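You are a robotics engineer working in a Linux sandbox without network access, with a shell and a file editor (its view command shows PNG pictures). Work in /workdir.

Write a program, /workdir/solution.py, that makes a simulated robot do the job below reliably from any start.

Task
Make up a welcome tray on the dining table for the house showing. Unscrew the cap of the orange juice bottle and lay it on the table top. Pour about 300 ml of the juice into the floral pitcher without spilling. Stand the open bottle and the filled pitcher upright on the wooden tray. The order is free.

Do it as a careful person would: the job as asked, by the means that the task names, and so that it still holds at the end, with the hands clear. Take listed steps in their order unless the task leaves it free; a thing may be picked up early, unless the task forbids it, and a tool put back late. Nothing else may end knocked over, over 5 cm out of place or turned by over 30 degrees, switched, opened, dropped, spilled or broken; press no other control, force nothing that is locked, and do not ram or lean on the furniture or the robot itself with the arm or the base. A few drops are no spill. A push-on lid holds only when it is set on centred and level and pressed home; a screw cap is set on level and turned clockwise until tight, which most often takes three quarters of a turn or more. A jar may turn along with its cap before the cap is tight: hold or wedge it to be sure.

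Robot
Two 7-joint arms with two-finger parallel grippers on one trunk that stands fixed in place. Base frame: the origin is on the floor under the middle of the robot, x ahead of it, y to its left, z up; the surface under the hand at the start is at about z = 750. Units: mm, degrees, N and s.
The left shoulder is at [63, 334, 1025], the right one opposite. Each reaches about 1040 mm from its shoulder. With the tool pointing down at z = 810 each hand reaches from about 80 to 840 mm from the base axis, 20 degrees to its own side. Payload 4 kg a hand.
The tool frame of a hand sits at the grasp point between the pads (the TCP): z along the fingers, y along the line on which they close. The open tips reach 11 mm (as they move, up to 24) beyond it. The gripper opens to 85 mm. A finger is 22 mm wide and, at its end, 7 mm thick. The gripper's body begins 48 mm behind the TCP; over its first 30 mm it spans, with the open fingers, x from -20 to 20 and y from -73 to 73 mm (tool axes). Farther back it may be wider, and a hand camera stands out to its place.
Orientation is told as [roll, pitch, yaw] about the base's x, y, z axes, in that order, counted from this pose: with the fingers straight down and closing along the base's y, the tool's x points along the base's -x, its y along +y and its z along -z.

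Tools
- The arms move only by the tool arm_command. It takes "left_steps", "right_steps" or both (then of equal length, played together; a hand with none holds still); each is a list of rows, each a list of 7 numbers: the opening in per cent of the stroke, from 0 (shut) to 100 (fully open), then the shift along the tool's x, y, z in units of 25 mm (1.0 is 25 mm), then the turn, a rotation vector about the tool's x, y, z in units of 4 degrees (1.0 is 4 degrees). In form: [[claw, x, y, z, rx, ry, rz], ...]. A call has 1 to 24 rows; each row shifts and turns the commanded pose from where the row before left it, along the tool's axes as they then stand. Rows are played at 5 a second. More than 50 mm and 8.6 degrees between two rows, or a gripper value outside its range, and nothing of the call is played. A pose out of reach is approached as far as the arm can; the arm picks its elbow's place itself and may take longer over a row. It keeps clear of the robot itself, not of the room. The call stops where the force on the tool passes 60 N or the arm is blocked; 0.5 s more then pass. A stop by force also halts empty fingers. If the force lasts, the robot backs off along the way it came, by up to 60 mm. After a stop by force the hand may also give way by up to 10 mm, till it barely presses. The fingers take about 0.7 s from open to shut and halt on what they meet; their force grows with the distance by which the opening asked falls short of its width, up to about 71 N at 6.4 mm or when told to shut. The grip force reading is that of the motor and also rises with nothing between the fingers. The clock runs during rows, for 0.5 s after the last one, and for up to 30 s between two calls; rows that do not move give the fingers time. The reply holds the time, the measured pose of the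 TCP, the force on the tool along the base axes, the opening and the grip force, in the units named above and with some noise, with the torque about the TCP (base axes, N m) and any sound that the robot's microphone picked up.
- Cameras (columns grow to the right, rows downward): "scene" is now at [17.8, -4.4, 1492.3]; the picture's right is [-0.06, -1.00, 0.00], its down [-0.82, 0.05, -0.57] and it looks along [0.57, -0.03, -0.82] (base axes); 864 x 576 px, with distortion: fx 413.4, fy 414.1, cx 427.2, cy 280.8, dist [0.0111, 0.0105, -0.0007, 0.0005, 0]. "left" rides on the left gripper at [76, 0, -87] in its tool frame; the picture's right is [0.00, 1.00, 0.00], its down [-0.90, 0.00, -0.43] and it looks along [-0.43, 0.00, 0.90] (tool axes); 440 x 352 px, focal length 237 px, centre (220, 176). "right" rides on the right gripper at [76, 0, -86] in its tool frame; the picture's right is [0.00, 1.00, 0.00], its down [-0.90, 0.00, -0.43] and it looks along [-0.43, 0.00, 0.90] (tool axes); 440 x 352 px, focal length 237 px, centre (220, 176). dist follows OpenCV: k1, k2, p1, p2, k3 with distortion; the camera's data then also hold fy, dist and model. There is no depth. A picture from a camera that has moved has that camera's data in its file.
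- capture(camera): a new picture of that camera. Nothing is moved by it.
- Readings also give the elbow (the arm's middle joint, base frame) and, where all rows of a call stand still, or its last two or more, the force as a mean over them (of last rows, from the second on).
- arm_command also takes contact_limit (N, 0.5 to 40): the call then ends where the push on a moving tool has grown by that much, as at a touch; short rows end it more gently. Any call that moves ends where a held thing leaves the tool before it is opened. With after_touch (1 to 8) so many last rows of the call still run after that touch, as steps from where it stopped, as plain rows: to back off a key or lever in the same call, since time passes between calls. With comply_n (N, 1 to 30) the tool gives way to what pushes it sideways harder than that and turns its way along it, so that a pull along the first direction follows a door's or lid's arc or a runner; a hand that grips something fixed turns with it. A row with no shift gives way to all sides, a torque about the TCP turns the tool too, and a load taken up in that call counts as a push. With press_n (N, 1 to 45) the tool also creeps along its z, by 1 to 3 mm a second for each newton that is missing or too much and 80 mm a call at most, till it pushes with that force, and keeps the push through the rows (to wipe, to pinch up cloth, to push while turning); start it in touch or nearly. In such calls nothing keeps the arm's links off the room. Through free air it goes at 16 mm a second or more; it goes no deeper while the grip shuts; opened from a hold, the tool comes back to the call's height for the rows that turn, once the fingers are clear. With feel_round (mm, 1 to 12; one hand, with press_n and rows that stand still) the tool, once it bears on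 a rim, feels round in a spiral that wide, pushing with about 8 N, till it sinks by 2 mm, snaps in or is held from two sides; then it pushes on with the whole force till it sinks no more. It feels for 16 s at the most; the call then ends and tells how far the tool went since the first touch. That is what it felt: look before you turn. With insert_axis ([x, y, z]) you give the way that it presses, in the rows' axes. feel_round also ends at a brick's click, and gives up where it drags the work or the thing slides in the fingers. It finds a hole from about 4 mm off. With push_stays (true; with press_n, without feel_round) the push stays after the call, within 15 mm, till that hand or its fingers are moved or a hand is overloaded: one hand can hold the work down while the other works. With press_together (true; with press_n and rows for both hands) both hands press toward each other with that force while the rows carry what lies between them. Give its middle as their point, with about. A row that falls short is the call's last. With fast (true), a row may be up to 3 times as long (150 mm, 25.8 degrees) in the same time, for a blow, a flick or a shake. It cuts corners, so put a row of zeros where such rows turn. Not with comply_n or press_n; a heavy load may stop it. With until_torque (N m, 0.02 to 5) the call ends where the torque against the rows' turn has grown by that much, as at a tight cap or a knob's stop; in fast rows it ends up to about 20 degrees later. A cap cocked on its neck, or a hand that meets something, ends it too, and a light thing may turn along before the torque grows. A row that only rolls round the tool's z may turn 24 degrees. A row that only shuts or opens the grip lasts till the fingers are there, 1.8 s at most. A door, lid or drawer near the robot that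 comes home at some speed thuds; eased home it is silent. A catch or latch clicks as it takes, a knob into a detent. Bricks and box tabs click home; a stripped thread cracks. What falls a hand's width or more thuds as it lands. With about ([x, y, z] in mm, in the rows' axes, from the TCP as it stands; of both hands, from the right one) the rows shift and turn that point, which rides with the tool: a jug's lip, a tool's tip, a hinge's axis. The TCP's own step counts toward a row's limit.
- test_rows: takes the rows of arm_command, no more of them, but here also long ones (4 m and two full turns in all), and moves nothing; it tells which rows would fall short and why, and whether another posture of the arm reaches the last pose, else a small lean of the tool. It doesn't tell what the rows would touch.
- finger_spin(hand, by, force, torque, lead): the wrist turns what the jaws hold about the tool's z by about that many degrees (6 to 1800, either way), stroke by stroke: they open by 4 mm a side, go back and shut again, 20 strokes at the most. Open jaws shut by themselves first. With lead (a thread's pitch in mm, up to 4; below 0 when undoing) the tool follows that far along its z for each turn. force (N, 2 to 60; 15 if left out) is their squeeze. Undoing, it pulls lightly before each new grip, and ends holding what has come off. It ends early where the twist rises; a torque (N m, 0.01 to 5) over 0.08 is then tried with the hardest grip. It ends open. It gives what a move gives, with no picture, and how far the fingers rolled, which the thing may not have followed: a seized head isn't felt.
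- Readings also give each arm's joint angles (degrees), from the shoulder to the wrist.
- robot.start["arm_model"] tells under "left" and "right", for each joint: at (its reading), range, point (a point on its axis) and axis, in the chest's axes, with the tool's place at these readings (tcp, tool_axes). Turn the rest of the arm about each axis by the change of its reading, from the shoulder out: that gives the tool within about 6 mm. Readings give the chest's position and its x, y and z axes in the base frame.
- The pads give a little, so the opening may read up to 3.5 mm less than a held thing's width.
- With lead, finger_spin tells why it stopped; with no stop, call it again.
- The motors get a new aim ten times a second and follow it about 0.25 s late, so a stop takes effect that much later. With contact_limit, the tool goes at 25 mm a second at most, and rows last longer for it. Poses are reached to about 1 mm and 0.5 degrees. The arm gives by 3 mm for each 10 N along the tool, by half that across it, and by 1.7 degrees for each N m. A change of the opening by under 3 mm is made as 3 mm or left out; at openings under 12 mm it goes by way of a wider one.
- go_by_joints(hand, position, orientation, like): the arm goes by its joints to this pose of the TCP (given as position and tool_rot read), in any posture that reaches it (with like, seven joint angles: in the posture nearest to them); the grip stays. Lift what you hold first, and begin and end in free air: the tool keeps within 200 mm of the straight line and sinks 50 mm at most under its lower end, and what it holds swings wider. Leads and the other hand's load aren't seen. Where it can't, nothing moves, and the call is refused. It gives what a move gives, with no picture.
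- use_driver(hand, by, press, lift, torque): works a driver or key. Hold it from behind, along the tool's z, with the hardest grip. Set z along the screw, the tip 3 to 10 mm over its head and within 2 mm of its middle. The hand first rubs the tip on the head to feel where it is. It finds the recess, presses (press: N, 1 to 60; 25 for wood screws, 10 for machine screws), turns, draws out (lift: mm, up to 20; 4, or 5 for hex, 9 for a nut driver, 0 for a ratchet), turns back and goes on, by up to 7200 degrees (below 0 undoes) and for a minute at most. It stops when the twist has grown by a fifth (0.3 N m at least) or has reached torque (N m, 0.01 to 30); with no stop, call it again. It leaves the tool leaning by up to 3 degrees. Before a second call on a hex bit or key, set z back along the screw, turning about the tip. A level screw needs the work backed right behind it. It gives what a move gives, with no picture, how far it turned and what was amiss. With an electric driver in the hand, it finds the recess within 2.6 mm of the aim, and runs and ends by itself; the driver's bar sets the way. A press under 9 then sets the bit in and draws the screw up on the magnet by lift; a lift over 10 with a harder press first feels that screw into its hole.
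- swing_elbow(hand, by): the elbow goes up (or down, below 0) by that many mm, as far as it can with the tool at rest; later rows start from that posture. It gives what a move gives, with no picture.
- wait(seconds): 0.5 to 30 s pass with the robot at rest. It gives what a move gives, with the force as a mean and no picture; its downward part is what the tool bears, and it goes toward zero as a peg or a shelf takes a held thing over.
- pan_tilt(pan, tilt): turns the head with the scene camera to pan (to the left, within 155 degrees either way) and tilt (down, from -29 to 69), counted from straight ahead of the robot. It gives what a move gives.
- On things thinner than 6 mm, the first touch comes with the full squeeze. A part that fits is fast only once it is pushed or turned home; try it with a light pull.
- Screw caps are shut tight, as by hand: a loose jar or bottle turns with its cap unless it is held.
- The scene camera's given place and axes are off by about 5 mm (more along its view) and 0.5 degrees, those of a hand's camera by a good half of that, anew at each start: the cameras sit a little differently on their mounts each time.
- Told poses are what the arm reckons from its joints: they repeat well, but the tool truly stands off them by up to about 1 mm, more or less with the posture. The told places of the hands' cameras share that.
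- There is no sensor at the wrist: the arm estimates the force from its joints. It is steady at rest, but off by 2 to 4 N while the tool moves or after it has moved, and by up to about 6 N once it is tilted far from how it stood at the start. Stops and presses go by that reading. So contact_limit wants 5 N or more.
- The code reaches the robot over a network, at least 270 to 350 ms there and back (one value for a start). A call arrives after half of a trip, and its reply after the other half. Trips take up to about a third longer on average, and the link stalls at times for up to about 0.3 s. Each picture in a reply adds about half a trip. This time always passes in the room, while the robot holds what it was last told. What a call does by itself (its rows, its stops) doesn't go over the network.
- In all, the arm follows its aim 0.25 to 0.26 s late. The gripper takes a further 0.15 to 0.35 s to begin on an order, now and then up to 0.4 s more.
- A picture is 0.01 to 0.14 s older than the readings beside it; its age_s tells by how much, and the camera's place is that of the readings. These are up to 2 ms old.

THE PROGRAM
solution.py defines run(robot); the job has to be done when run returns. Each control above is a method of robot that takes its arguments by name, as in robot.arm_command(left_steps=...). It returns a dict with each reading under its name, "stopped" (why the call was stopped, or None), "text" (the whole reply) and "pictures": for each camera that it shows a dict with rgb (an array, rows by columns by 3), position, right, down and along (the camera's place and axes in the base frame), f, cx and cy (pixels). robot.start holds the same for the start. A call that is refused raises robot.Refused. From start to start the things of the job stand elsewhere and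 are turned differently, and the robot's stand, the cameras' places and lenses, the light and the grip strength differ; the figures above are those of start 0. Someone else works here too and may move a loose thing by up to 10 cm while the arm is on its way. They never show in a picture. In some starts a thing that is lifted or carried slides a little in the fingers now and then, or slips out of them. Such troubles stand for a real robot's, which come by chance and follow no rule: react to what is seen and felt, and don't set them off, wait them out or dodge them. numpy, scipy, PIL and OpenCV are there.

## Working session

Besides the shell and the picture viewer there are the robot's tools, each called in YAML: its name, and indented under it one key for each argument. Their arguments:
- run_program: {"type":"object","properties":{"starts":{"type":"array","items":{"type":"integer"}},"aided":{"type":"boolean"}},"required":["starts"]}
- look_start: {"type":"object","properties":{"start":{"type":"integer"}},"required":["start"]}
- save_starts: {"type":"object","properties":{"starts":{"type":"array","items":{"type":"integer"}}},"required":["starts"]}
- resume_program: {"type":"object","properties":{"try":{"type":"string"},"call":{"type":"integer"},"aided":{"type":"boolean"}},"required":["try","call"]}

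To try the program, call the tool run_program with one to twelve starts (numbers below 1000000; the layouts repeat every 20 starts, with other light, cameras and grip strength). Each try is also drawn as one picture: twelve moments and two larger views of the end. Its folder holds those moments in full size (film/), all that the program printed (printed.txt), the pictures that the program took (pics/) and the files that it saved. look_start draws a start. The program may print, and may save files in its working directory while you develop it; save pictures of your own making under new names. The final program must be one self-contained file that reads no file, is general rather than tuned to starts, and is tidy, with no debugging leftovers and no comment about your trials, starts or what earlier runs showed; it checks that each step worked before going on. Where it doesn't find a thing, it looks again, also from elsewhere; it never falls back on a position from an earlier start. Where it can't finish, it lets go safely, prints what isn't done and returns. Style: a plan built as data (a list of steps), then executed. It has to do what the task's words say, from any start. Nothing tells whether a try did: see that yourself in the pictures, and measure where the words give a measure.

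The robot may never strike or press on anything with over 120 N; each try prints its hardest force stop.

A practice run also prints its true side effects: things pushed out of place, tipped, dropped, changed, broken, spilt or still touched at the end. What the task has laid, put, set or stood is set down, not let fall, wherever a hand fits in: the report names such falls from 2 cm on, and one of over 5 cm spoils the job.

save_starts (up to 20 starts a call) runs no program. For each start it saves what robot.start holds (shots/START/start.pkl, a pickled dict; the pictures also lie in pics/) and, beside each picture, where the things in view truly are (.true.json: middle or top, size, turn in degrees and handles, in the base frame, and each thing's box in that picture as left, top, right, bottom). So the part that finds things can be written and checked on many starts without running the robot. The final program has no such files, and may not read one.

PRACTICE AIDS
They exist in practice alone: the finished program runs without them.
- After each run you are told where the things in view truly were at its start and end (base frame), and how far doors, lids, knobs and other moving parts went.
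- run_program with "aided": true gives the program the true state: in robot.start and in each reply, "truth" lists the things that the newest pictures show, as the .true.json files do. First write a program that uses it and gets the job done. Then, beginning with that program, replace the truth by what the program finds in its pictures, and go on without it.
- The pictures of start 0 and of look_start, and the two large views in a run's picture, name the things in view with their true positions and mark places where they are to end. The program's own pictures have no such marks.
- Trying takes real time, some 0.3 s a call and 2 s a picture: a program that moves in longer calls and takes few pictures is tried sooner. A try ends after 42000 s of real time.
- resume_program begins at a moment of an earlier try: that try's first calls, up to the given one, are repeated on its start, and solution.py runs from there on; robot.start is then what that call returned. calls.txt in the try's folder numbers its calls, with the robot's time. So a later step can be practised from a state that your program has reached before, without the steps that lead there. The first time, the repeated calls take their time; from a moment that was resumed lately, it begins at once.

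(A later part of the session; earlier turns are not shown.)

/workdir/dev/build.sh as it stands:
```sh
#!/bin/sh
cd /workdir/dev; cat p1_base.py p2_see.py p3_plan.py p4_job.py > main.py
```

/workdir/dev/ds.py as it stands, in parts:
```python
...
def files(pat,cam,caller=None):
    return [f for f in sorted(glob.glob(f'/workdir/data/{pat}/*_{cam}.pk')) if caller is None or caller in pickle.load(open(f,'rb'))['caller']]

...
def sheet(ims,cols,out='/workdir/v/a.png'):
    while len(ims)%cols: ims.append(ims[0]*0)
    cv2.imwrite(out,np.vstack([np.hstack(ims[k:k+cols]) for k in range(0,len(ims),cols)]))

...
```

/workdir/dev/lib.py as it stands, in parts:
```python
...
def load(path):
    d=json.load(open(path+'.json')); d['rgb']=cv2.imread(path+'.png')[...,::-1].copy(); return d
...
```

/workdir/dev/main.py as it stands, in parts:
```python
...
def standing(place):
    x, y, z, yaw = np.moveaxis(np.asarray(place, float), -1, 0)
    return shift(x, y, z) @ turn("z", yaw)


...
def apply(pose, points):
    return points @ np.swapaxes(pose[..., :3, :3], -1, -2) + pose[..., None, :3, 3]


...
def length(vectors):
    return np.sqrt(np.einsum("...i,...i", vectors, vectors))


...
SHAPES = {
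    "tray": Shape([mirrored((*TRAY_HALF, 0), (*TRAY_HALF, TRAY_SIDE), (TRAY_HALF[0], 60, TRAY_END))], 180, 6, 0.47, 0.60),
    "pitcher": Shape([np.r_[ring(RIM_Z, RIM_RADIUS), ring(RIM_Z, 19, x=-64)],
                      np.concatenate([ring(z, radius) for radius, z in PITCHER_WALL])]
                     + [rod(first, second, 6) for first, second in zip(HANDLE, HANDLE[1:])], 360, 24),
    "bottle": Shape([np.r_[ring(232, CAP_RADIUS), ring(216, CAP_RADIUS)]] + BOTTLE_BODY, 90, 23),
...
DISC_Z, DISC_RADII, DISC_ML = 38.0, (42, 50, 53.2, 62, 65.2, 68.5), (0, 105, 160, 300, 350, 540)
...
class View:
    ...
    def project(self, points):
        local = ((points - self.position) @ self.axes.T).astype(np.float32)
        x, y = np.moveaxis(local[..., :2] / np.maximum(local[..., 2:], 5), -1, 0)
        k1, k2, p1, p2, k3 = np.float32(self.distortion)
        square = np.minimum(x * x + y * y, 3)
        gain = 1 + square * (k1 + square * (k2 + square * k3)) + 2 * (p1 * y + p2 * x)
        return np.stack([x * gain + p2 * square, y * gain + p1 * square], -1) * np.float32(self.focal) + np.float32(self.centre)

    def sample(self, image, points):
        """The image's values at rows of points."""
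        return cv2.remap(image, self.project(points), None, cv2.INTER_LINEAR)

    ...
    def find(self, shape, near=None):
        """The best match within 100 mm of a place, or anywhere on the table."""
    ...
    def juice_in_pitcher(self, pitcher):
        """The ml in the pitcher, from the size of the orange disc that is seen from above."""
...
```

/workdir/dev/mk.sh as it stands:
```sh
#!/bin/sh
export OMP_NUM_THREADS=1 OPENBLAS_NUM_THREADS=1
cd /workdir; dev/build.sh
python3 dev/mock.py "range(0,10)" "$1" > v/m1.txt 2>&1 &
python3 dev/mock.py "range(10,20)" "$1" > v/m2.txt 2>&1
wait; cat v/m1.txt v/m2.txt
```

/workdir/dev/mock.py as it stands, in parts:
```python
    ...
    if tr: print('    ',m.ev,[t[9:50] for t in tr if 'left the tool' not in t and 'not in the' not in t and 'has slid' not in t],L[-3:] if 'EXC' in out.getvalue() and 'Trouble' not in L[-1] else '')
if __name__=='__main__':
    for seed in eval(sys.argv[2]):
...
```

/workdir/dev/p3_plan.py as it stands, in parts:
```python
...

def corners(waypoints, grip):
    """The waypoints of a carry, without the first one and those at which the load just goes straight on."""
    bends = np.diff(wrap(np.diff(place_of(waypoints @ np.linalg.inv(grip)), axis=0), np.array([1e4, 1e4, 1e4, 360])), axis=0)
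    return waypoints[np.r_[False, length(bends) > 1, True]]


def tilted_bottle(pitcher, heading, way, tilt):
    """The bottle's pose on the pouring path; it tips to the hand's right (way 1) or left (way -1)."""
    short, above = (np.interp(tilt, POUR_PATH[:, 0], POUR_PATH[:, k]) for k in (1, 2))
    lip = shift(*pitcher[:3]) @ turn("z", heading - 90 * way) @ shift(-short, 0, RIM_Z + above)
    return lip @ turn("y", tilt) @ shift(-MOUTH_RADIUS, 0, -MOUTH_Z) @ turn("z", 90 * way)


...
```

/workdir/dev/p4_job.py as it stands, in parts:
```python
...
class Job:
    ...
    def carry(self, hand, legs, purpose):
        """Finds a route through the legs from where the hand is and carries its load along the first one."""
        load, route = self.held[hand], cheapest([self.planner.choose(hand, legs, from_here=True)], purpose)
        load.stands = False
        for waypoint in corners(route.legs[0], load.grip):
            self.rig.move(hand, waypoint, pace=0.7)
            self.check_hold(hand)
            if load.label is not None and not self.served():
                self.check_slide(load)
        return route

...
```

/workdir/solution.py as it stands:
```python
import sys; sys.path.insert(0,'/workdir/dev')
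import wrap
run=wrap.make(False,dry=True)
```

```bash
cd /workdir/dev; python3 - <<'EOF'
def sub(f, a, b):
    s=open(f).read(); assert s.count(a)==1,(f,a,s.count(a)); open(f,'w').write(s.replace(a,b))
s=open('p3_plan.py').read(); i=s.index('def corners'); j=s.index('def tilted_bottle')
s=s[:i]+'''def corners(waypoints):
    """The waypoints without the first one and those at which the way just goes straight on."""
    return waypoints[np.r_[False, length(np.diff(waypoints[:, :3, 3], 2, axis=0)) > 20, True]]


'''+s[j:]; open('p3_plan.py','w').write(s)
sub('p4_job.py','corners(route.legs[0], load.grip)','corners(route.legs[0])')
EOF
cd ..; dev/mk.sh "[0,102]" > v/m.txt; grep -c Done v/m.txt; grep -v Done v/m.txt | grep -v "\[\] $" | cut -c1-330; sed -i 's/dry=True/dry=False/' solution.py; cat solution.py
```

```text
40
import sys; sys.path.insert(0,'/workdir/dev')
import wrap
run=wrap.make(False,dry=False)
```

run_program:
  starts: [400,401,402,403,404,405,406,407,408,409,410,411]
  aided: true

```text
start 400: the program ran to its end; ended at 292 s after 118 calls; force stops 0; side effects: none; picture: runs/014_start400/film.png
truly, at the start (base frame, mm): orange juice bottle middle [301.0, -303.0, 866.0], turned 178.0 degrees; dining table top top [670.0, -90.0, 750.0], turned 90.0 degrees; floral pitcher middle [495.0, -317.0, 843.0], turned -105.0 degrees; wooden tray middle [545.0, 298.0, 781.0], turned -9.0 degrees; lid middle [301.0, -303.0, 979.0], turned 178.0 degrees
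truly, at the end (base frame, mm): orange juice bottle middle [425.0, 279.0, 875.0], turned 175.0 degrees; dining table top top [670.0, -90.0, 750.0], turned 90.0 degrees; floral pitcher middle [626.0, 255.0, 852.0], turned -106.0 degrees; wooden tray middle [545.0, 298.0, 781.0], turned -9.0 degrees
level 139.5 1.20 next 110.5 0.33 ml 670 | juice 284 | Done, with about 284 ml in the pitcher. real 8237

start 401: the program ran to its end; ended at 345 s after 136 calls; force stops 0; side effects: none; picture: runs/014_start401/film.png
truly, at the start (base frame, mm): orange juice bottle middle [647.0, -36.0, 866.0], turned -97.0 degrees; dining table top top [670.0, 10.0, 750.0], turned 90.0 degrees; floral pitcher middle [519.0, -238.0, 843.0], turned 85.0 degrees; wooden tray middle [650.0, 250.0, 781.0], turned 0.0 degrees; lid middle [647.0, -36.0, 979.0], turned -97.0 degrees
truly, at the end (base frame, mm): orange juice bottle middle [548.0, 236.0, 875.0], turned -113.0 degrees; dining table top top [670.0, 10.0, 750.0], turned 90.0 degrees; floral pitcher middle [750.0, 237.0, 852.0], turned 81.0 degrees; wooden tray middle [650.0, 250.0, 781.0], turned 0.0 degrees
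level 132.5 1.02 next 114.0 0.16 ml 636 | juice 306 | Done, with about 306 ml in the pitcher. real 8201

start 402: the program ran to its end; ended at 350 s after 143 calls; force stops 0; side effects: none; picture: runs/014_start402/film.png
truly, at the start (base frame, mm): orange juice bottle middle [541.0, -332.0, 866.0], turned 21.0 degrees; dining table top top [670.0, -40.0, 750.0], turned 90.0 degrees; floral pitcher middle [455.0, -133.0, 843.0], turned -115.0 degrees; wooden tray middle [523.0, 297.0, 781.0], turned 95.0 degrees; lid middle [541.0, -332.0, 979.0], turned 21.0 degrees
truly, at the end (base frame, mm): orange juice bottle middle [482.0, 161.0, 875.0], turned 8.0 degrees; dining table top top [670.0, -40.0, 750.0], turned 90.0 degrees; floral pitcher middle [536.0, 380.0, 852.0], turned -108.0 degrees; wooden tray middle [523.0, 297.0, 781.0], turned 95.0 degrees
Trouble: the pitcher has been moved | level 147.5 0.95 next 91.0 0.18 ml 708 | juice 284 | Done, with about 284 ml in the pitcher. real 8892

start 403: the program ran to its end; ended at 328 s after 129 calls; force stops 0; side effects: none; picture: runs/014_start403/film.png
truly, at the start (base frame, mm): orange juice bottle middle [340.0, -86.0, 866.0], turned -14.0 degrees; dining table top top [620.0, -40.0, 750.0], turned 90.0 degrees; floral pitcher middle [489.0, -307.0, 843.0], turned -104.0 degrees; wooden tray middle [468.0, 279.0, 781.0], turned -90.0 degrees; lid middle [340.0, -86.0, 979.0], turned -14.0 degrees
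truly, at the end (base frame, mm): orange juice bottle middle [424.0, 153.0, 875.0], turned 12.0 degrees; dining table top top [620.0, -40.0, 750.0], turned 90.0 degrees; floral pitcher middle [494.0, 366.0, 852.0], turned -96.0 degrees; wooden tray middle [468.0, 279.0, 781.0], turned -90.0 degrees
level 140.0 1.11 next 88.5 0.35 ml 672 | juice 291 | Done, with about 291 ml in the pitcher. real 8795

start 404: the program ran to its end; ended at 444 s after 175 calls; force stops 0; side effects: none; picture: runs/014_start404/film.png
truly, at the start (base frame, mm): orange juice bottle middle [459.0, 109.0, 866.0], turned 9.0 degrees; dining table top top [670.0, 10.0, 750.0], turned 90.0 degrees; floral pitcher middle [517.0, -197.0, 843.0], turned -105.0 degrees; wooden tray middle [617.0, 382.0, 781.0], turned -13.0 degrees; lid middle [459.0, 109.0, 979.0], turned 9.0 degrees
truly, at the end (base frame, mm): orange juice bottle middle [678.0, 312.0, 875.0], turned -30.0 degrees; dining table top top [670.0, 10.0, 750.0], turned 90.0 degrees; floral pitcher middle [531.0, 427.0, 852.0], turned -123.0 degrees; wooden tray middle [617.0, 382.0, 781.0], turned -13.0 degrees
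Trouble: the left hand did not get through: stopped in row 8 (left hand): the held thing l | level 130.0 1.33 next 94.5 0.75 ml 624 | Trouble: the left hand did not get through: stopped in row 8 (left hand): the held thing l | juice 280 | Done, with about 280 ml in the pitcher. real 11709

start 405: the program ran to its end; ended at 300 s after 116 calls; force stops 0; side effects: none; picture: runs/014_start405/film.png
truly, at the start (base frame, mm): orange juice bottle middle [303.0, -82.0, 866.0], turned 130.0 degrees; dining table top top [620.0, -90.0, 750.0], turned 90.0 degrees; floral pitcher middle [486.0, -191.0, 843.0], turned -174.0 degrees; wooden tray middle [636.0, 283.0, 781.0], turned -174.0 degrees; lid middle [303.0, -82.0, 979.0], turned 130.0 degrees
truly, at the end (base frame, mm): orange juice bottle middle [535.0, 320.0, 875.0], turned 80.0 degrees; dining table top top [620.0, -90.0, 750.0], turned 90.0 degrees; floral pitcher middle [727.0, 259.0, 852.0], turned -159.0 degrees; wooden tray middle [636.0, 283.0, 781.0], turned -174.0 degrees
level 141.5 1.34 next 109.5 0.10 ml 679 | juice 264 | juice 305 | Done, with about 305 ml in the pitcher. real 10181

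start 406: the program ran to its end; ended at 316 s after 132 calls; force stops 0; side effects: none; picture: runs/014_start406/film.png
truly, at the start (base frame, mm): orange juice bottle middle [584.0, 2.0, 866.0], turned -145.0 degrees; floral pitcher middle [439.0, -237.0, 843.0], turned -99.0 degrees; wooden tray middle [600.0, 250.0, 781.0], turned 0.0 degrees; lid middle [584.0, 2.0, 979.0], turned -145.0 degrees
truly, at the end (base frame, mm): orange juice bottle middle [501.0, 277.0, 875.0], turned 160.0 degrees; dining table top top [620.0, 10.0, 750.0], turned 90.0 degrees; floral pitcher middle [680.0, 234.0, 852.0], turned -153.0 degrees; wooden tray middle [600.0, 250.0, 781.0], turned 0.0 degrees
level 124.5 1.82 next 120.0 1.00 ml 598 | juice 285 | Done, with about 285 ml in the pitcher. real 8620

start 407: the program ran to its end; ended at 317 s after 138 calls; force stops 0; side effects: none; picture: runs/014_start407/film.png
truly, at the start (base frame, mm): orange juice bottle middle [497.0, -367.0, 866.0], turned -168.0 degrees; dining table top top [670.0, -90.0, 750.0], turned 90.0 degrees; floral pitcher middle [510.0, -138.0, 843.0], turned -167.0 degrees; wooden tray middle [650.0, 150.0, 781.0], turned 0.0 degrees; lid middle [497.0, -367.0, 979.0], turned -168.0 degrees
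truly, at the end (base frame, mm): orange juice bottle middle [550.0, 176.0, 875.0], turned 156.0 degrees; dining table top top [670.0, -90.0, 750.0], turned 90.0 degrees; floral pitcher middle [729.0, 127.0, 852.0], turned -157.0 degrees; wooden tray middle [650.0, 150.0, 781.0], turned 0.0 degrees
Trouble: the pitcher has been moved | level 138.5 1.53 next 123.0 0.07 ml 665 | juice 276 | Done, with about 276 ml in the pitcher. real 8704

start 408: the program ran to its end; ended at 347 s after 146 calls; force stops 0; side effects: none; picture: runs/014_start408/film.png
truly, at the start (base frame, mm): orange juice bottle middle [461.0, -289.0, 866.0], turned 108.0 degrees; dining table top top [670.0, -90.0, 750.0], turned 90.0 degrees; floral pitcher middle [558.0, -13.0, 843.0], turned -177.0 degrees; wooden tray middle [656.0, 243.0, 781.0], turned -178.0 degrees; lid middle [461.0, -289.0, 979.0], turned 108.0 degrees
truly, at the end (base frame, mm): orange juice bottle middle [540.0, 246.0, 875.0], turned 17.0 degrees; dining table top top [670.0, -90.0, 750.0], turned 90.0 degrees; floral pitcher middle [750.0, 225.0, 852.0], turned 161.0 degrees; wooden tray middle [656.0, 243.0, 781.0], turned -178.0 degrees
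Trouble: the left hand did not get through: stopped in row 5 (left hand): the held thing l | level 133.0 0.79 next 111.0 0.31 ml 638 | juice 290 | Done, with about 290 ml in the pitcher. real 8949

start 409: the program ran to its end; ended at 278 s after 103 calls; force stops 0; side effects: none; picture: runs/014_start409/film.png
truly, at the start (base frame, mm): orange juice bottle middle [394.0, -25.0, 866.0], turned -68.0 degrees; dining table top top [670.0, -40.0, 750.0], turned 90.0 degrees; floral pitcher middle [564.0, -341.0, 843.0], turned -18.0 degrees; wooden tray middle [650.0, 200.0, 781.0], turned 0.0 degrees; lid middle [394.0, -25.0, 979.0], turned -68.0 degrees
truly, at the end (base frame, mm): orange juice bottle middle [748.0, 138.0, 875.0], turned -103.0 degrees; dining table top top [670.0, -40.0, 750.0], turned 90.0 degrees; floral pitcher middle [571.0, 228.0, 852.0], turned -33.0 degrees; wooden tray middle [650.0, 200.0, 781.0], turned 0.0 degrees
level 154.0 1.71 next 116.5 0.33 ml 737 | juice 300 | Done, with about 300 ml in the pitcher. real 9268

start 410: the program ran to its end; ended at 296 s after 105 calls; force stops 0; side effects: none; picture: runs/014_start410/film.png
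truly, at the start (base frame, mm): orange juice bottle middle [395.0, -128.0, 866.0], turned 178.0 degrees; dining table top top [620.0, -40.0, 750.0], turned 90.0 degrees; floral pitcher middle [432.0, -335.0, 843.0], turned -174.0 degrees; wooden tray middle [421.0, 261.0, 781.0], turned -69.0 degrees; lid middle [395.0, -128.0, 979.0], turned 177.0 degrees
truly, at the end (base frame, mm): orange juice bottle middle [516.0, 170.0, 875.0], turned 104.0 degrees; dining table top top [620.0, -40.0, 750.0], turned 90.0 degrees; floral pitcher middle [396.0, 341.0, 852.0], turned -175.0 degrees; wooden tray middle [421.0, 261.0, 781.0], turned -69.0 degrees
level 144.5 0.74 next 135.0 0.22 ml 694 | juice 284 | Trouble: the right arm did not get through: it took another posture | Done, with about 284 ml in the pitcher. real 9779

start 411: the program ran to its end; ended at 645 s after 264 calls; force stops 0; side effects: none; picture: runs/014_start411/film.png
truly, at the start (base frame, mm): orange juice bottle middle [388.0, -67.0, 866.0], turned -25.0 degrees; dining table top top [670.0, 10.0, 750.0], turned 90.0 degrees; floral pitcher middle [605.0, -245.0, 843.0], turned -77.0 degrees; wooden tray middle [650.0, 250.0, 781.0], turned 0.0 degrees; lid middle [388.0, -67.0, 979.0], turned -25.0 degrees
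truly, at the end (base frame, mm): orange juice bottle middle [537.0, 225.0, 875.0], turned -1.0 degrees; dining table top top [670.0, 10.0, 750.0], turned 90.0 degrees; floral pitcher middle [734.0, 223.0, 852.0], turned -81.0 degrees; wooden tray middle [650.0, 250.0, 781.0], turned 0.0 degrees
Trouble: the pitcher has been moved | level 128.0 0.93 next 117.5 0.20 ml 614 | Trouble: the left hand did not get through: stopped in row 7 (left hand): the held thing l | Trouble: the right hand did not get through: stopped in row 5 (right hand): the held thing | juice 309 | Trouble: the right hand did not get through: it fell short | Trouble: the right hand did not get through: it fell short | Trouble: the right hand did not get through: it fell short | Trouble: the right hand did not get through: it fell short | Done, with about 309 ml in the pitcher. real 14605
```

```bash
cd /workdir; grep -n -A200 "^juice" data/014_start411/log.txt | grep -v "capture\|see \|pan_ti" | cut -c1-200 | head -60; echo; grep -n -B6 -A8 "Trouble" data/014_start410/log.txt | cut -c1-200
```

```text
234:juice 309
235-  163 t=374 go_by_ l p=[ 557  444 1187] w=68.4/0 F=[0.5 0.3 0.7] T=[-1.1  0.3 -0.1]
236-  164 t=377 go_by_ l p=[ 290  500 1180] w=68.4/0 F=[0.7 0.3 0.2] T=[-1.9  1.3 -0.4]
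237-Next: stand the bottle on the tray
238-  165 t=378 arm_co r p=[537 219 946] w=66.8/25 F=[-0.9 -0.5 -4.8] T=[ 1.6  1.  -1.4] held bottle off=[ 2.3 -0.6 -0. ] tilt=0
239-  166 t=379 arm_co r p=[537 218 904] w=66.8/26 F=[-0.4 -0.4 -4.6] T=[ 1.1  1.1 -0.2] held bottle off=[2.7 0.2 0. ] tilt=1
242-  168 t=385 arm_co r p=[537 220 860] w=66.8/26 F=[-0.6  0.2  0. ] T=[-0.2  0.5 -0.4] STOP stopped in row 22 (right hand): touch held bottle off=[2.5 0.1 0.4] tilt=1
243-  169 t=386 arm_co r p=[537 220 860] w=85.3/0 F=[-0.6  0.3  0.4] T=[-0.9  0.9 -0.2]
244-  170 t=388 arm_co r p=[537 165 871] w=85.3/0 F=[-1.2  0.8 -1. ] T=[ 0.2  2.4 -1.8]
245-  171 t=390 arm_co r p=[537 112 883] w=85.3/0 F=[-1.7  0.7 -1. ] T=[ 0.6  1.6 -2.3]
246-Next: find the tray, the pitcher and the bottle
247-  172 t=393 go_by_ r p=[524  -6 861] w=85.3/0 F=[ 0.2 -0.4  0.3] T=[-0.5  1.8  0.4]
248-  173 t=397 go_by_ r p=[ 530 -204  987] w=85.3/0 F=[ 0.2  0.8 -1. ] T=[-0.8  1.4  0. ]
249-  174 t=399 go_by_ r p=[ 451 -366 1100] w=85.3/0 F=[ 0.3  1.5 -1.2] T=[-2.5  1.6  0.3]
250-  175 t=402 go_by_ r p=[ 290 -500 1180] w=85.3/0 F=[ 0.3  0.  -0.2] T=[0.6 0.4 0. ]
260-  180 t=408 arm_co r p=[ 290 -500 1180] w=68.4/0 F=[ 0.1  0.8 -0.4] T=[-0.9 -0.2  0.4]
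261-  181 t=411 go_by_ r p=[ 533 -361 1112] w=68.4/0 F=[0.2 1.  0.1] T=[-1.7 -0.7  0.3]
262-  182 t=414 go_by_ r p=[ 664 -154  894] w=68.4/0 F=[ 0.2 -0.2  0.8] T=[ 0.3 -0.6 -0.4]
265-  184 t=420 arm_co r p=[ 666 -154  894] w=68.4/0 F=[-0.7  0.3 -0.1] T=[ 0.1 -1.4 -0.1]
266-  185 t=425 arm_co r p=[ 667 -151  893] w=68.4/0 F=[-0.5 -0.3  1. ] T=[ 1.  -0.3  1.1]
267-Trouble: the right hand did not get through: it fell short
268-Next: find the tray, the pitcher and the bottle
269-  186 t=430 go_by_ r p=[ 593 -288 1059] w=68.4/0 F=[-1.   0.6  0.1] T=[-0.3 -0.7 -0.2]
270-  187 t=434 go_by_ r p=[ 444 -395 1143] w=68.4/0 F=[-0.6  0.  -1.4] T=[ 1.  -1.4 -0.6]
271-  188 t=437 go_by_ r p=[ 290 -500 1180] w=68.4/0 F=[-0.2  1.   0.2] T=[-0.9  0.2 -0.8]
281-  193 t=443 arm_co r p=[ 290 -500 1180] w=68.4/0 F=[-0.3  1.   0.2] T=[-0.8  0.1 -0.8]
282-  194 t=446 go_by_ r p=[ 543 -366 1102] w=68.4/0 F=[-1.7  1.9  0.1] T=[-2.  -3.9  1.1]
283-  195 t=450 go_by_ r p=[ 669 -152  894] w=68.4/0 F=[-1.   0.5 -0.3] T=[-1.2 -2.8  0.9]
286-  197 t=454 arm_co r p=[ 669 -154  894] w=68.4/0 F=[-1.5  1.3  0.1] T=[-1.6 -2.3 -0.7]
287-  198 t=458 arm_co r p=[ 668 -154  894] w=68.4/0 F=[-1.   1.  -0.6] T=[-1.1 -1.7 -0.3]
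290-  200 t=463 arm_co r p=[ 668 -154  829] w=68.4/0 F=[-0.3  0.6  0.2] T=[-0.2  0.  -0.3]
293-  202 t=465 arm_co r p=[ 670 -153  829] w=68.4/0 F=[-1.8 -0.4 -0.3] T=[ 0.8 -1.2  0.7]
296-  204 t=471 arm_co r p=[ 669 -153  822] w=68.4/0 F=[-0.9  0.1 -0.2] T=[ 0.  -0.8  0.3]
297-  205 t=476 arm_co r p=[ 669 -153  815] w=68.4/0 F=[0.  1.1 0.6] T=[-1.6 -0.9  0. ]
298-  206 t=482 arm_co r p=[ 669 -153  808] w=68.4/0 F=[-0.5  1.   0.1] T=[-1.3 -1.2 -0.5]
299-  207 t=487 arm_co r p=[ 669 -153  802] w=68.4/0 F=[-0.3  0.4 -0.1] T=[-0.5  0.   0.5]
300-  208 t=493 arm_co r p=[ 669 -153  795] w=68.4/0 F=[-0.1  1.1 -1.3] T=[-0.8 -0.5  0.2]
301-  209 t=498 arm_co r p=[ 661 -149  790] w=68.4/0 F=[ 0.   1.2 -0.3] T=[-1.2 -0.6  0.1]
302-Trouble: the right hand did not get through: it fell short
303-  210 t=500 arm_co r p=[ 660 -148  818] w=68.4/0 F=[-1.  -0.5 -0.8] T=[ 1.7 -1.1  0.2]
304-Trouble: the right hand did not get through: it fell short
305-Next: find the tray, the pitcher and the bottle
306-  211 t=503 go_by_ r p=[ 589 -265  997] w=68.4/0 F=[-0.5  1.3 -1. ] T=[-1.1 -0.8 -1.3]
307-  212 t=507 go_by_ r p=[ 450 -379 1117] w=68.4/0 F=[-1.2  0.7 -0.5] T=[ 0.2 -1.5  0.2]
308-  213 t=511 go_by_ r p=[ 290 -500 1180] w=68.4/0 F=[ 0.   0.4 -0.6] T=[0.1 0.1 0.8]
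318-  218 t=517 arm_co r p=[ 290 -500 1180] w=68.4/0 F=[ 0.1  0.5 -0.8] T=[0.  0.2 0.9]
319-  219 t=520 go_by_ r p=[ 537 -361 1114] w=68.4/0 F=[-1.6  0.4  0.9] T=[-0.3 -2.1  0.6]
320-  220 t=522 go_by_ r p=[ 669 -153  894] w=68.4/0 F=[-1.2  0.9 -0.7] T=[-0.2 -2.7  0.9]
323-  222 t=526 arm_co r p=[ 668 -154  894] w=68.4/0 F=[-0.8  0.3  0.3] T=[-0.7 -1.4  0.3]
326-  224 t=532 arm_co r p=[ 668 -154  862] w=68.4/0 F=[-1.1  0.6 -0.7] T=[-0.2 -2.3  0.6]
327-  225 t=535 arm_co r p=[ 668 -154  849] w=68.4/0 F=[ 0.1 -0.2 -0.6] T=[ 0.2 -0.6  0. ]
328-Trouble: the right hand did not get through: it fell short
329-Next: find the tray, the pitcher and the bottle
330-  226 t=539 go_by_ r p=[ 593 -278 1024] w=68.4/0 F=[-0.1  1.  -0.9] T=[-0.3  0.9 -0.2]
331-  227 t=543 go_by_ r p=[ 449 -388 1130] w=68.4/0 F=[ 0.1  0.4 -0.8] T=[ 1.   0.9 -1.1]
332-  228 t=547 go_by_ r p=[ 290 -500 1180] w=68.4/0 F=[ 1.   0.9 -0.6] T=[-1.   1.3  0.3]
342-  233 t=553 arm_co r p=[ 290 -500 1180] w=68.4/0 F=[ 0.8  0.8 -0.5] T=[-0.8  1.1  0.2]
343-  234 t=555 go_by_ r p=[ 536 -359 1114] w=68.4/0 F=[-0.7  0.9  0.2] T=[-0.8 -1.4  0.7]
344-  235 t=558 go_by_ r p=[ 669 -154  894] w=68.4/0 F=[-0.4 -0.2  0.7] T=[ 0.2 -0.7  0. ]
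347-  237 t=563 arm_co r p=[ 668 -155  894] w=68.4/0 F=[-0.6  0.3 -0.1] T=[-0.5 -0.7  0.8]

135-  95 t=260 arm_co r p=[458 156 872] w=85.1/0 F=[-1.5 -1.7  4.2] T=[-2.5  4.4  0.9]
136-  96 t=262 arm_co r p=[405 143 883] w=85.1/0 F=[ 1.5 -1.2  3.7] T=[-1.5  3.3  1.8]
137-Next: find the tray, the pitcher and the bottle
138-  97 t=265 go_by_ r p=[ 415  150 1053] w=85.1/0 F=[0.3 0.1 4.7] T=[-6.6  3.6 -0.7]
139-  98 t=269 go_by_ r p=[ 314   80 1239] w=85.1/0 F=[1.1 1.9 5.6] T=[-8.3  1.2  2. ]
140-  99 t=279 go_by_ r p=[ 108 -102 1389] w=85.1/0 F=[3.1 6.7 7.9] T=[-11.7  -4.1   7.3]
141:Trouble: the right arm did not get through: it took another posture
142-Next: find the tray, the pitcher and the bottle
143-  100 t=283 go_by_ r p=[ 418 -185 1484] w=85.1/0 F=[0.6 2.7 8.4] T=[-10.8   5.2  -3.6]
144-  101 t=287 go_by_ r p=[ 605 -292 1358] w=85.1/0 F=[-0.9 -0.6  4.1] T=[-3.6  3.3 -2.4]
145-  102 t=291 go_by_ r p=[ 507 -526 1222] w=85.1/0 F=[ 0.4 -2.9 -0.2] T=[ 1.  -1.2  1.5]
146-  103 t=294 go_by_ r p=[ 290 -500 1180] w=85.1/0 F=[1.4 0.2 1.3] T=[-1.4 -3.4  0.3]
147-  104 t=296 pan_ti r p=[ 290 -500 1180] w=85.1/0 F=[1.3 0.  1.4] T=[-1.3 -3.5  0.4]
148-  105 capture scene
149-     see tray near 0.71 1.00 err [5.4 5.7 0.  0.3]
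```

View /workdir/runs/014_start411/film.png

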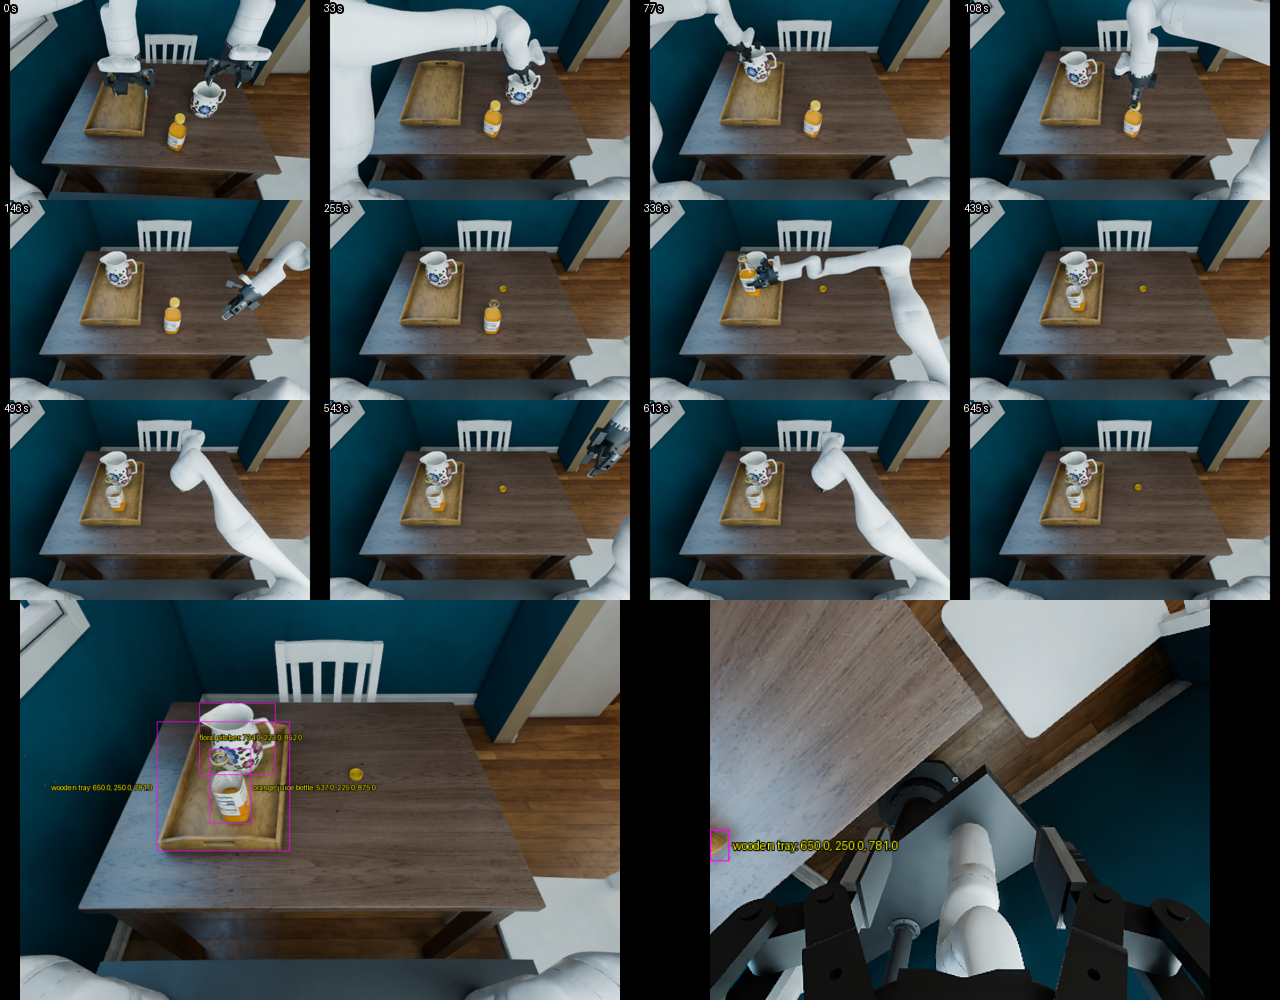

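```bash
cd /workdir; sed -n 262,297p data/014_start411/log.txt | grep "see cap" | cut -c1-120; ls runs/014_start410; grep -E "^ *(9[6-9]|10[0-3])\b" runs/014_start410/calls.txt | cut -c1-400
```

```text
     see cap near 0.86 1.00 err [  0.3   0.9   0.  117.8]
     see cap near 0.84 1.00 [ 664.  -154.2  750.  -249.5]
     see cap near 0.82 1.00 err [-0.9  0.1  0.   7.6]
     see cap near 0.89 1.00 err [-0.7 -0.   0.  60.5]
     see cap near 0.84 1.00 err [-0.5  0.2  0.  61.6]
     see cap near 0.84 1.00 err [  -0.3    0.3    0.  -117.6]
calls.txt
film
film.png
pics
printed.txt
solution.py
96 261.5 s arm_command
97 265.3 s go_by_joints
98 268.6 s go_by_joints
99 279.4 s go_by_joints
100 283.2 s go_by_joints
101 287.0 s go_by_joints
102 290.7 s go_by_joints
103 294.3 s go_by_joints
```

```bash
cd /workdir/dev; cat > t20.py <<'EOF'
from ds import *
ims=[]
for f in files(sys.argv[1],'left'):
    if 'pitcher' not in pickle.load(open(f,'rb')): continue
    m=load(f); v=m['view']; P=standing(m['pitcher'])
    g=np.arange(-80,80,.5); X,Y=np.meshgrid(g,g); pts=np.dstack([X,Y,0*X+DISC_Z])
    im=v.sample(np.ascontiguousarray(m['picture']['rgb'][...,::-1]),apply(P,pts)).copy()
    ml=v.juice_in_pitcher(m['pitcher']); r=np.interp(ml,DISC_ML,DISC_RADII)
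    for a in range(0,360,15): cv2.circle(im,(int(160+2*r*np.cos(np.radians(a))),int(160+2*r*np.sin(np.radians(a)))),1,(255,0,0),-1)
    cv2.putText(im,f"{f.split('start')[-1][:7]} {ml:.0f} r{r:.1f} h{v.position[2]-759:.0f}",(2,12),0,0.45,(0,0,255),1); ims.append(im)
sheet(ims,5)
EOF
python3 t20.py "014*"
```

```text
(no output)
```

View /workdir/v/a.png

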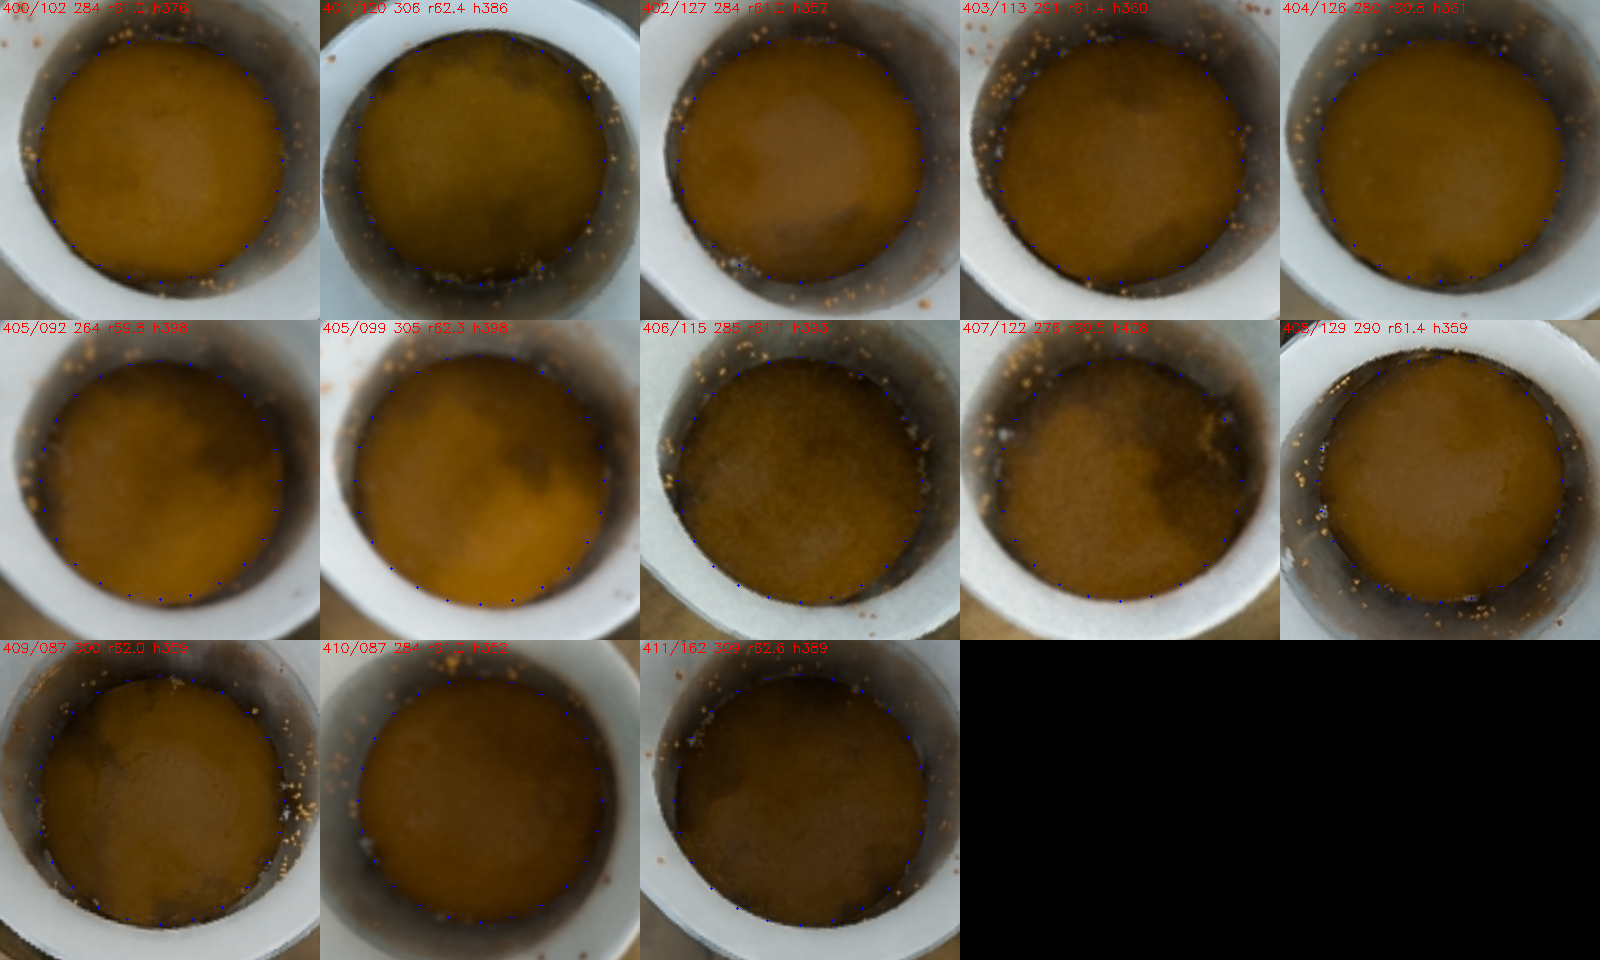

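```bash
cd /workdir; ls runs/014_start400/pics | tail -8; ls runs/014_start400/film; cd dev; cat > t21.py <<'EOF'
from ds import *
ims=[]
for d in sorted(glob.glob('/workdir/data/'+sys.argv[1])):
    m=load(files(d.split('/')[-1],'scene')[-1]); v=m['view']
    c=v.project(((m['true']['bottle']+m['true']['pitcher'])/2)[None,:3]+[0,0,70])[0]; z=2.2
    A=np.array([[z,0,200-z*c[0]],[0,z,200-z*c[1]]]); im=cv2.warpAffine(m['picture']['rgb'][...,::-1],A,(400,400),flags=cv2.INTER_CUBIC)
    cv2.putText(im,d[-3:],(2,12),0,0.45,(0,255,255),1); ims.append(im)
sheet(ims,4)
EOF
python3 t21.py "014*"
```

```text
121_left.json
121_left.png
130_left.json
130_left.png
136_scene.json
136_scene.png
147_scene.json
147_scene.png
00_0s.png
01_22s.png
02_40s.png
03_61s.png
04_81s.png
05_96s.png
06_128s.png
07_144s.png
08_190s.png
09_214s.png
10_267s.png
11_292s.png
```

View /workdir/v/a.png

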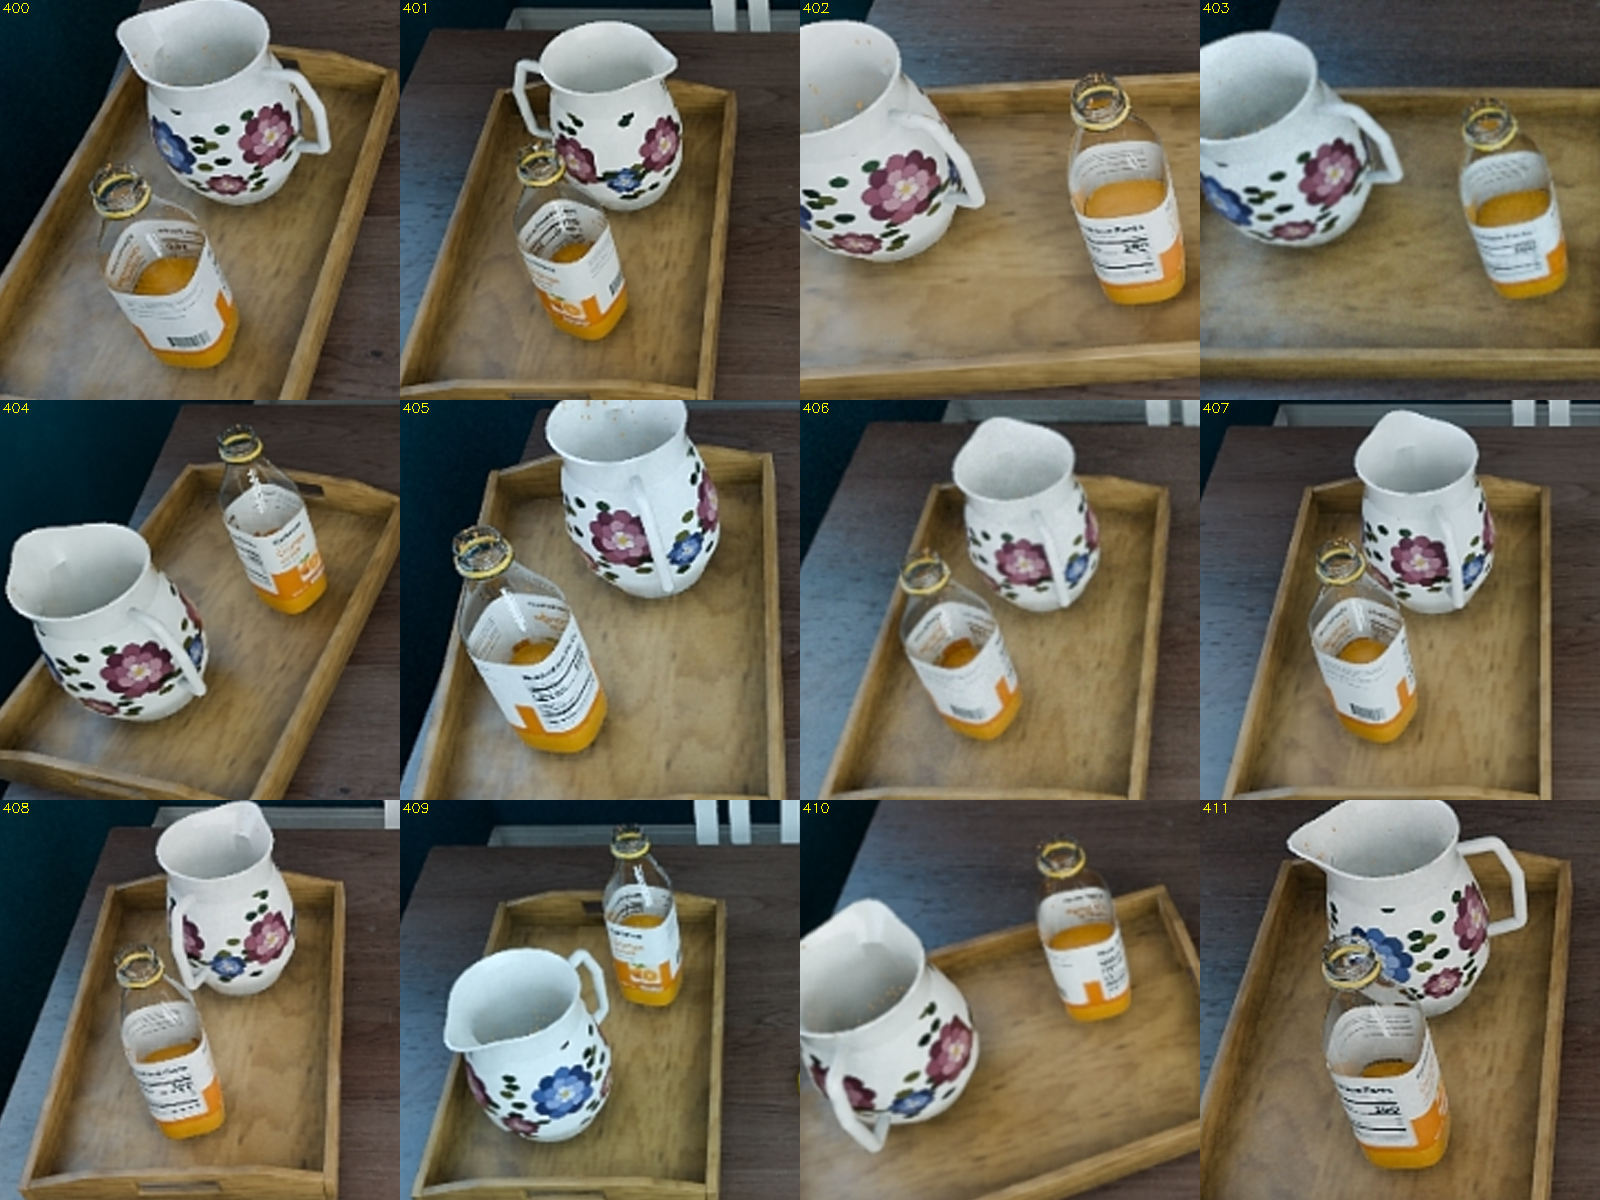

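```bash
cd /workdir/dev; cat > t22.py <<'EOF'
from ds import *
import re
def far_wall(v,place):
    S=SHAPES['open bottle']; B=v.find(S,place).pose
    zs=np.arange(40,160,.5); a=np.radians(np.arange(-40,41,1.))
    d=(B[:3,3]-v.position)@B[:3,:3]; a=a+np.arctan2(d[1],d[0]); o=np.column_stack([np.cos(a),np.sin(a)]); o=36.4*o/np.linalg.norm(o,3.3,axis=1,keepdims=True)
    pts=apply(B,np.stack([np.column_stack([o,0*a+z]) for z in zs])); w=v.sample(v.logs,pts)[:,20:61]
    org=np.median(w@[1,0,-1],1); blue=np.median(w[...,2],1)
    k=np.argmax((blue[:-8]-blue[8:])*(np.abs(zs[4:-4]-134.5)<12)); top=zs[4+k]
    lin=np.exp(blue); j=np.argmax((org[:-12]-org[12:])*(zs[6:-6]<top-25)*(zs[6:-6]>top-85)); j2=j+6-8+np.argmax((lin[4:]-lin[:-4])[j+6-8-2:j+6+10-2])
    return zs,pts,top,zs[6+j],zs[j2]
if __name__=='__main__':
  ims=[]
  for d in sorted(glob.glob('/workdir/data/'+sys.argv[1])):
    m=load(files(d.split('/')[-1],'scene')[-1]); v=m['view']; log=open(d+'/log.txt').read()
    zs,pts,top,j,j2=far_wall(v,m['true']['bottle']); L0=float(re.search(r'level ([\d.]+)',log)[1])
    print(d[-3:],L0,top,j,j2,'poured',round(4.8*(L0-(134.5-top+j))),round(4.8*(L0-(134.5-top+j2))),'disc',re.findall(r'juice (\d+)',log),re.findall(r'\ntilt ([\d.]+)',log),re.findall(r'wait .*held bottle off=.*tilt=(\d+)',log))
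    im=cv2.resize(v.sample(np.ascontiguousarray(m['picture']['rgb'][...,::-1]),pts)[::-1],(120,480))
    for z in (top,j,j2): y=int((160-z)*4)-1; cv2.line(im,(0,y),(25,y),(255,0,0),1)
    ims.append(im)
  sheet(ims,12)
EOF
python3 t22.py "014*"
```

```text
400 139.5 138.0 77.5 80.0 poured 314 302 disc ['284'] ['87.0'] ['87']
401 132.5 137.5 68.5 72.0 poured 322 305 disc ['306'] ['88.1'] ['88']
402 147.5 136.0 83.5 85.5 poured 314 305 disc ['284'] ['85.7'] ['86']
403 140.0 136.0 73.0 76.5 poured 329 312 disc ['291'] ['87.0'] ['87']
404 130.0 137.5 75.5 73.5 poured 276 286 disc ['280'] ['88.5'] ['88']
405 141.5 138.0 78.0 82.0 poured 322 302 disc ['264', '305'] ['86.7', '87.9'] ['86', '88']
406 124.5 136.5 74.5 78.5 poured 250 230 disc ['285'] ['89.4'] ['89']
407 138.5 137.0 77.0 80.0 poured 307 293 disc ['276'] ['87.2'] ['87']
408 133.0 138.5 72.5 76.0 poured 310 293 disc ['290'] ['88.0'] ['88']
409 154.0 137.0 88.0 89.5 poured 329 322 disc ['300'] ['84.7'] ['85']
410 144.5 139.0 78.0 82.5 poured 341 319 disc ['284'] ['86.2'] ['86']
411 128.0 137.5 65.5 69.5 poured 314 295 disc ['309'] ['88.8'] ['89']
```

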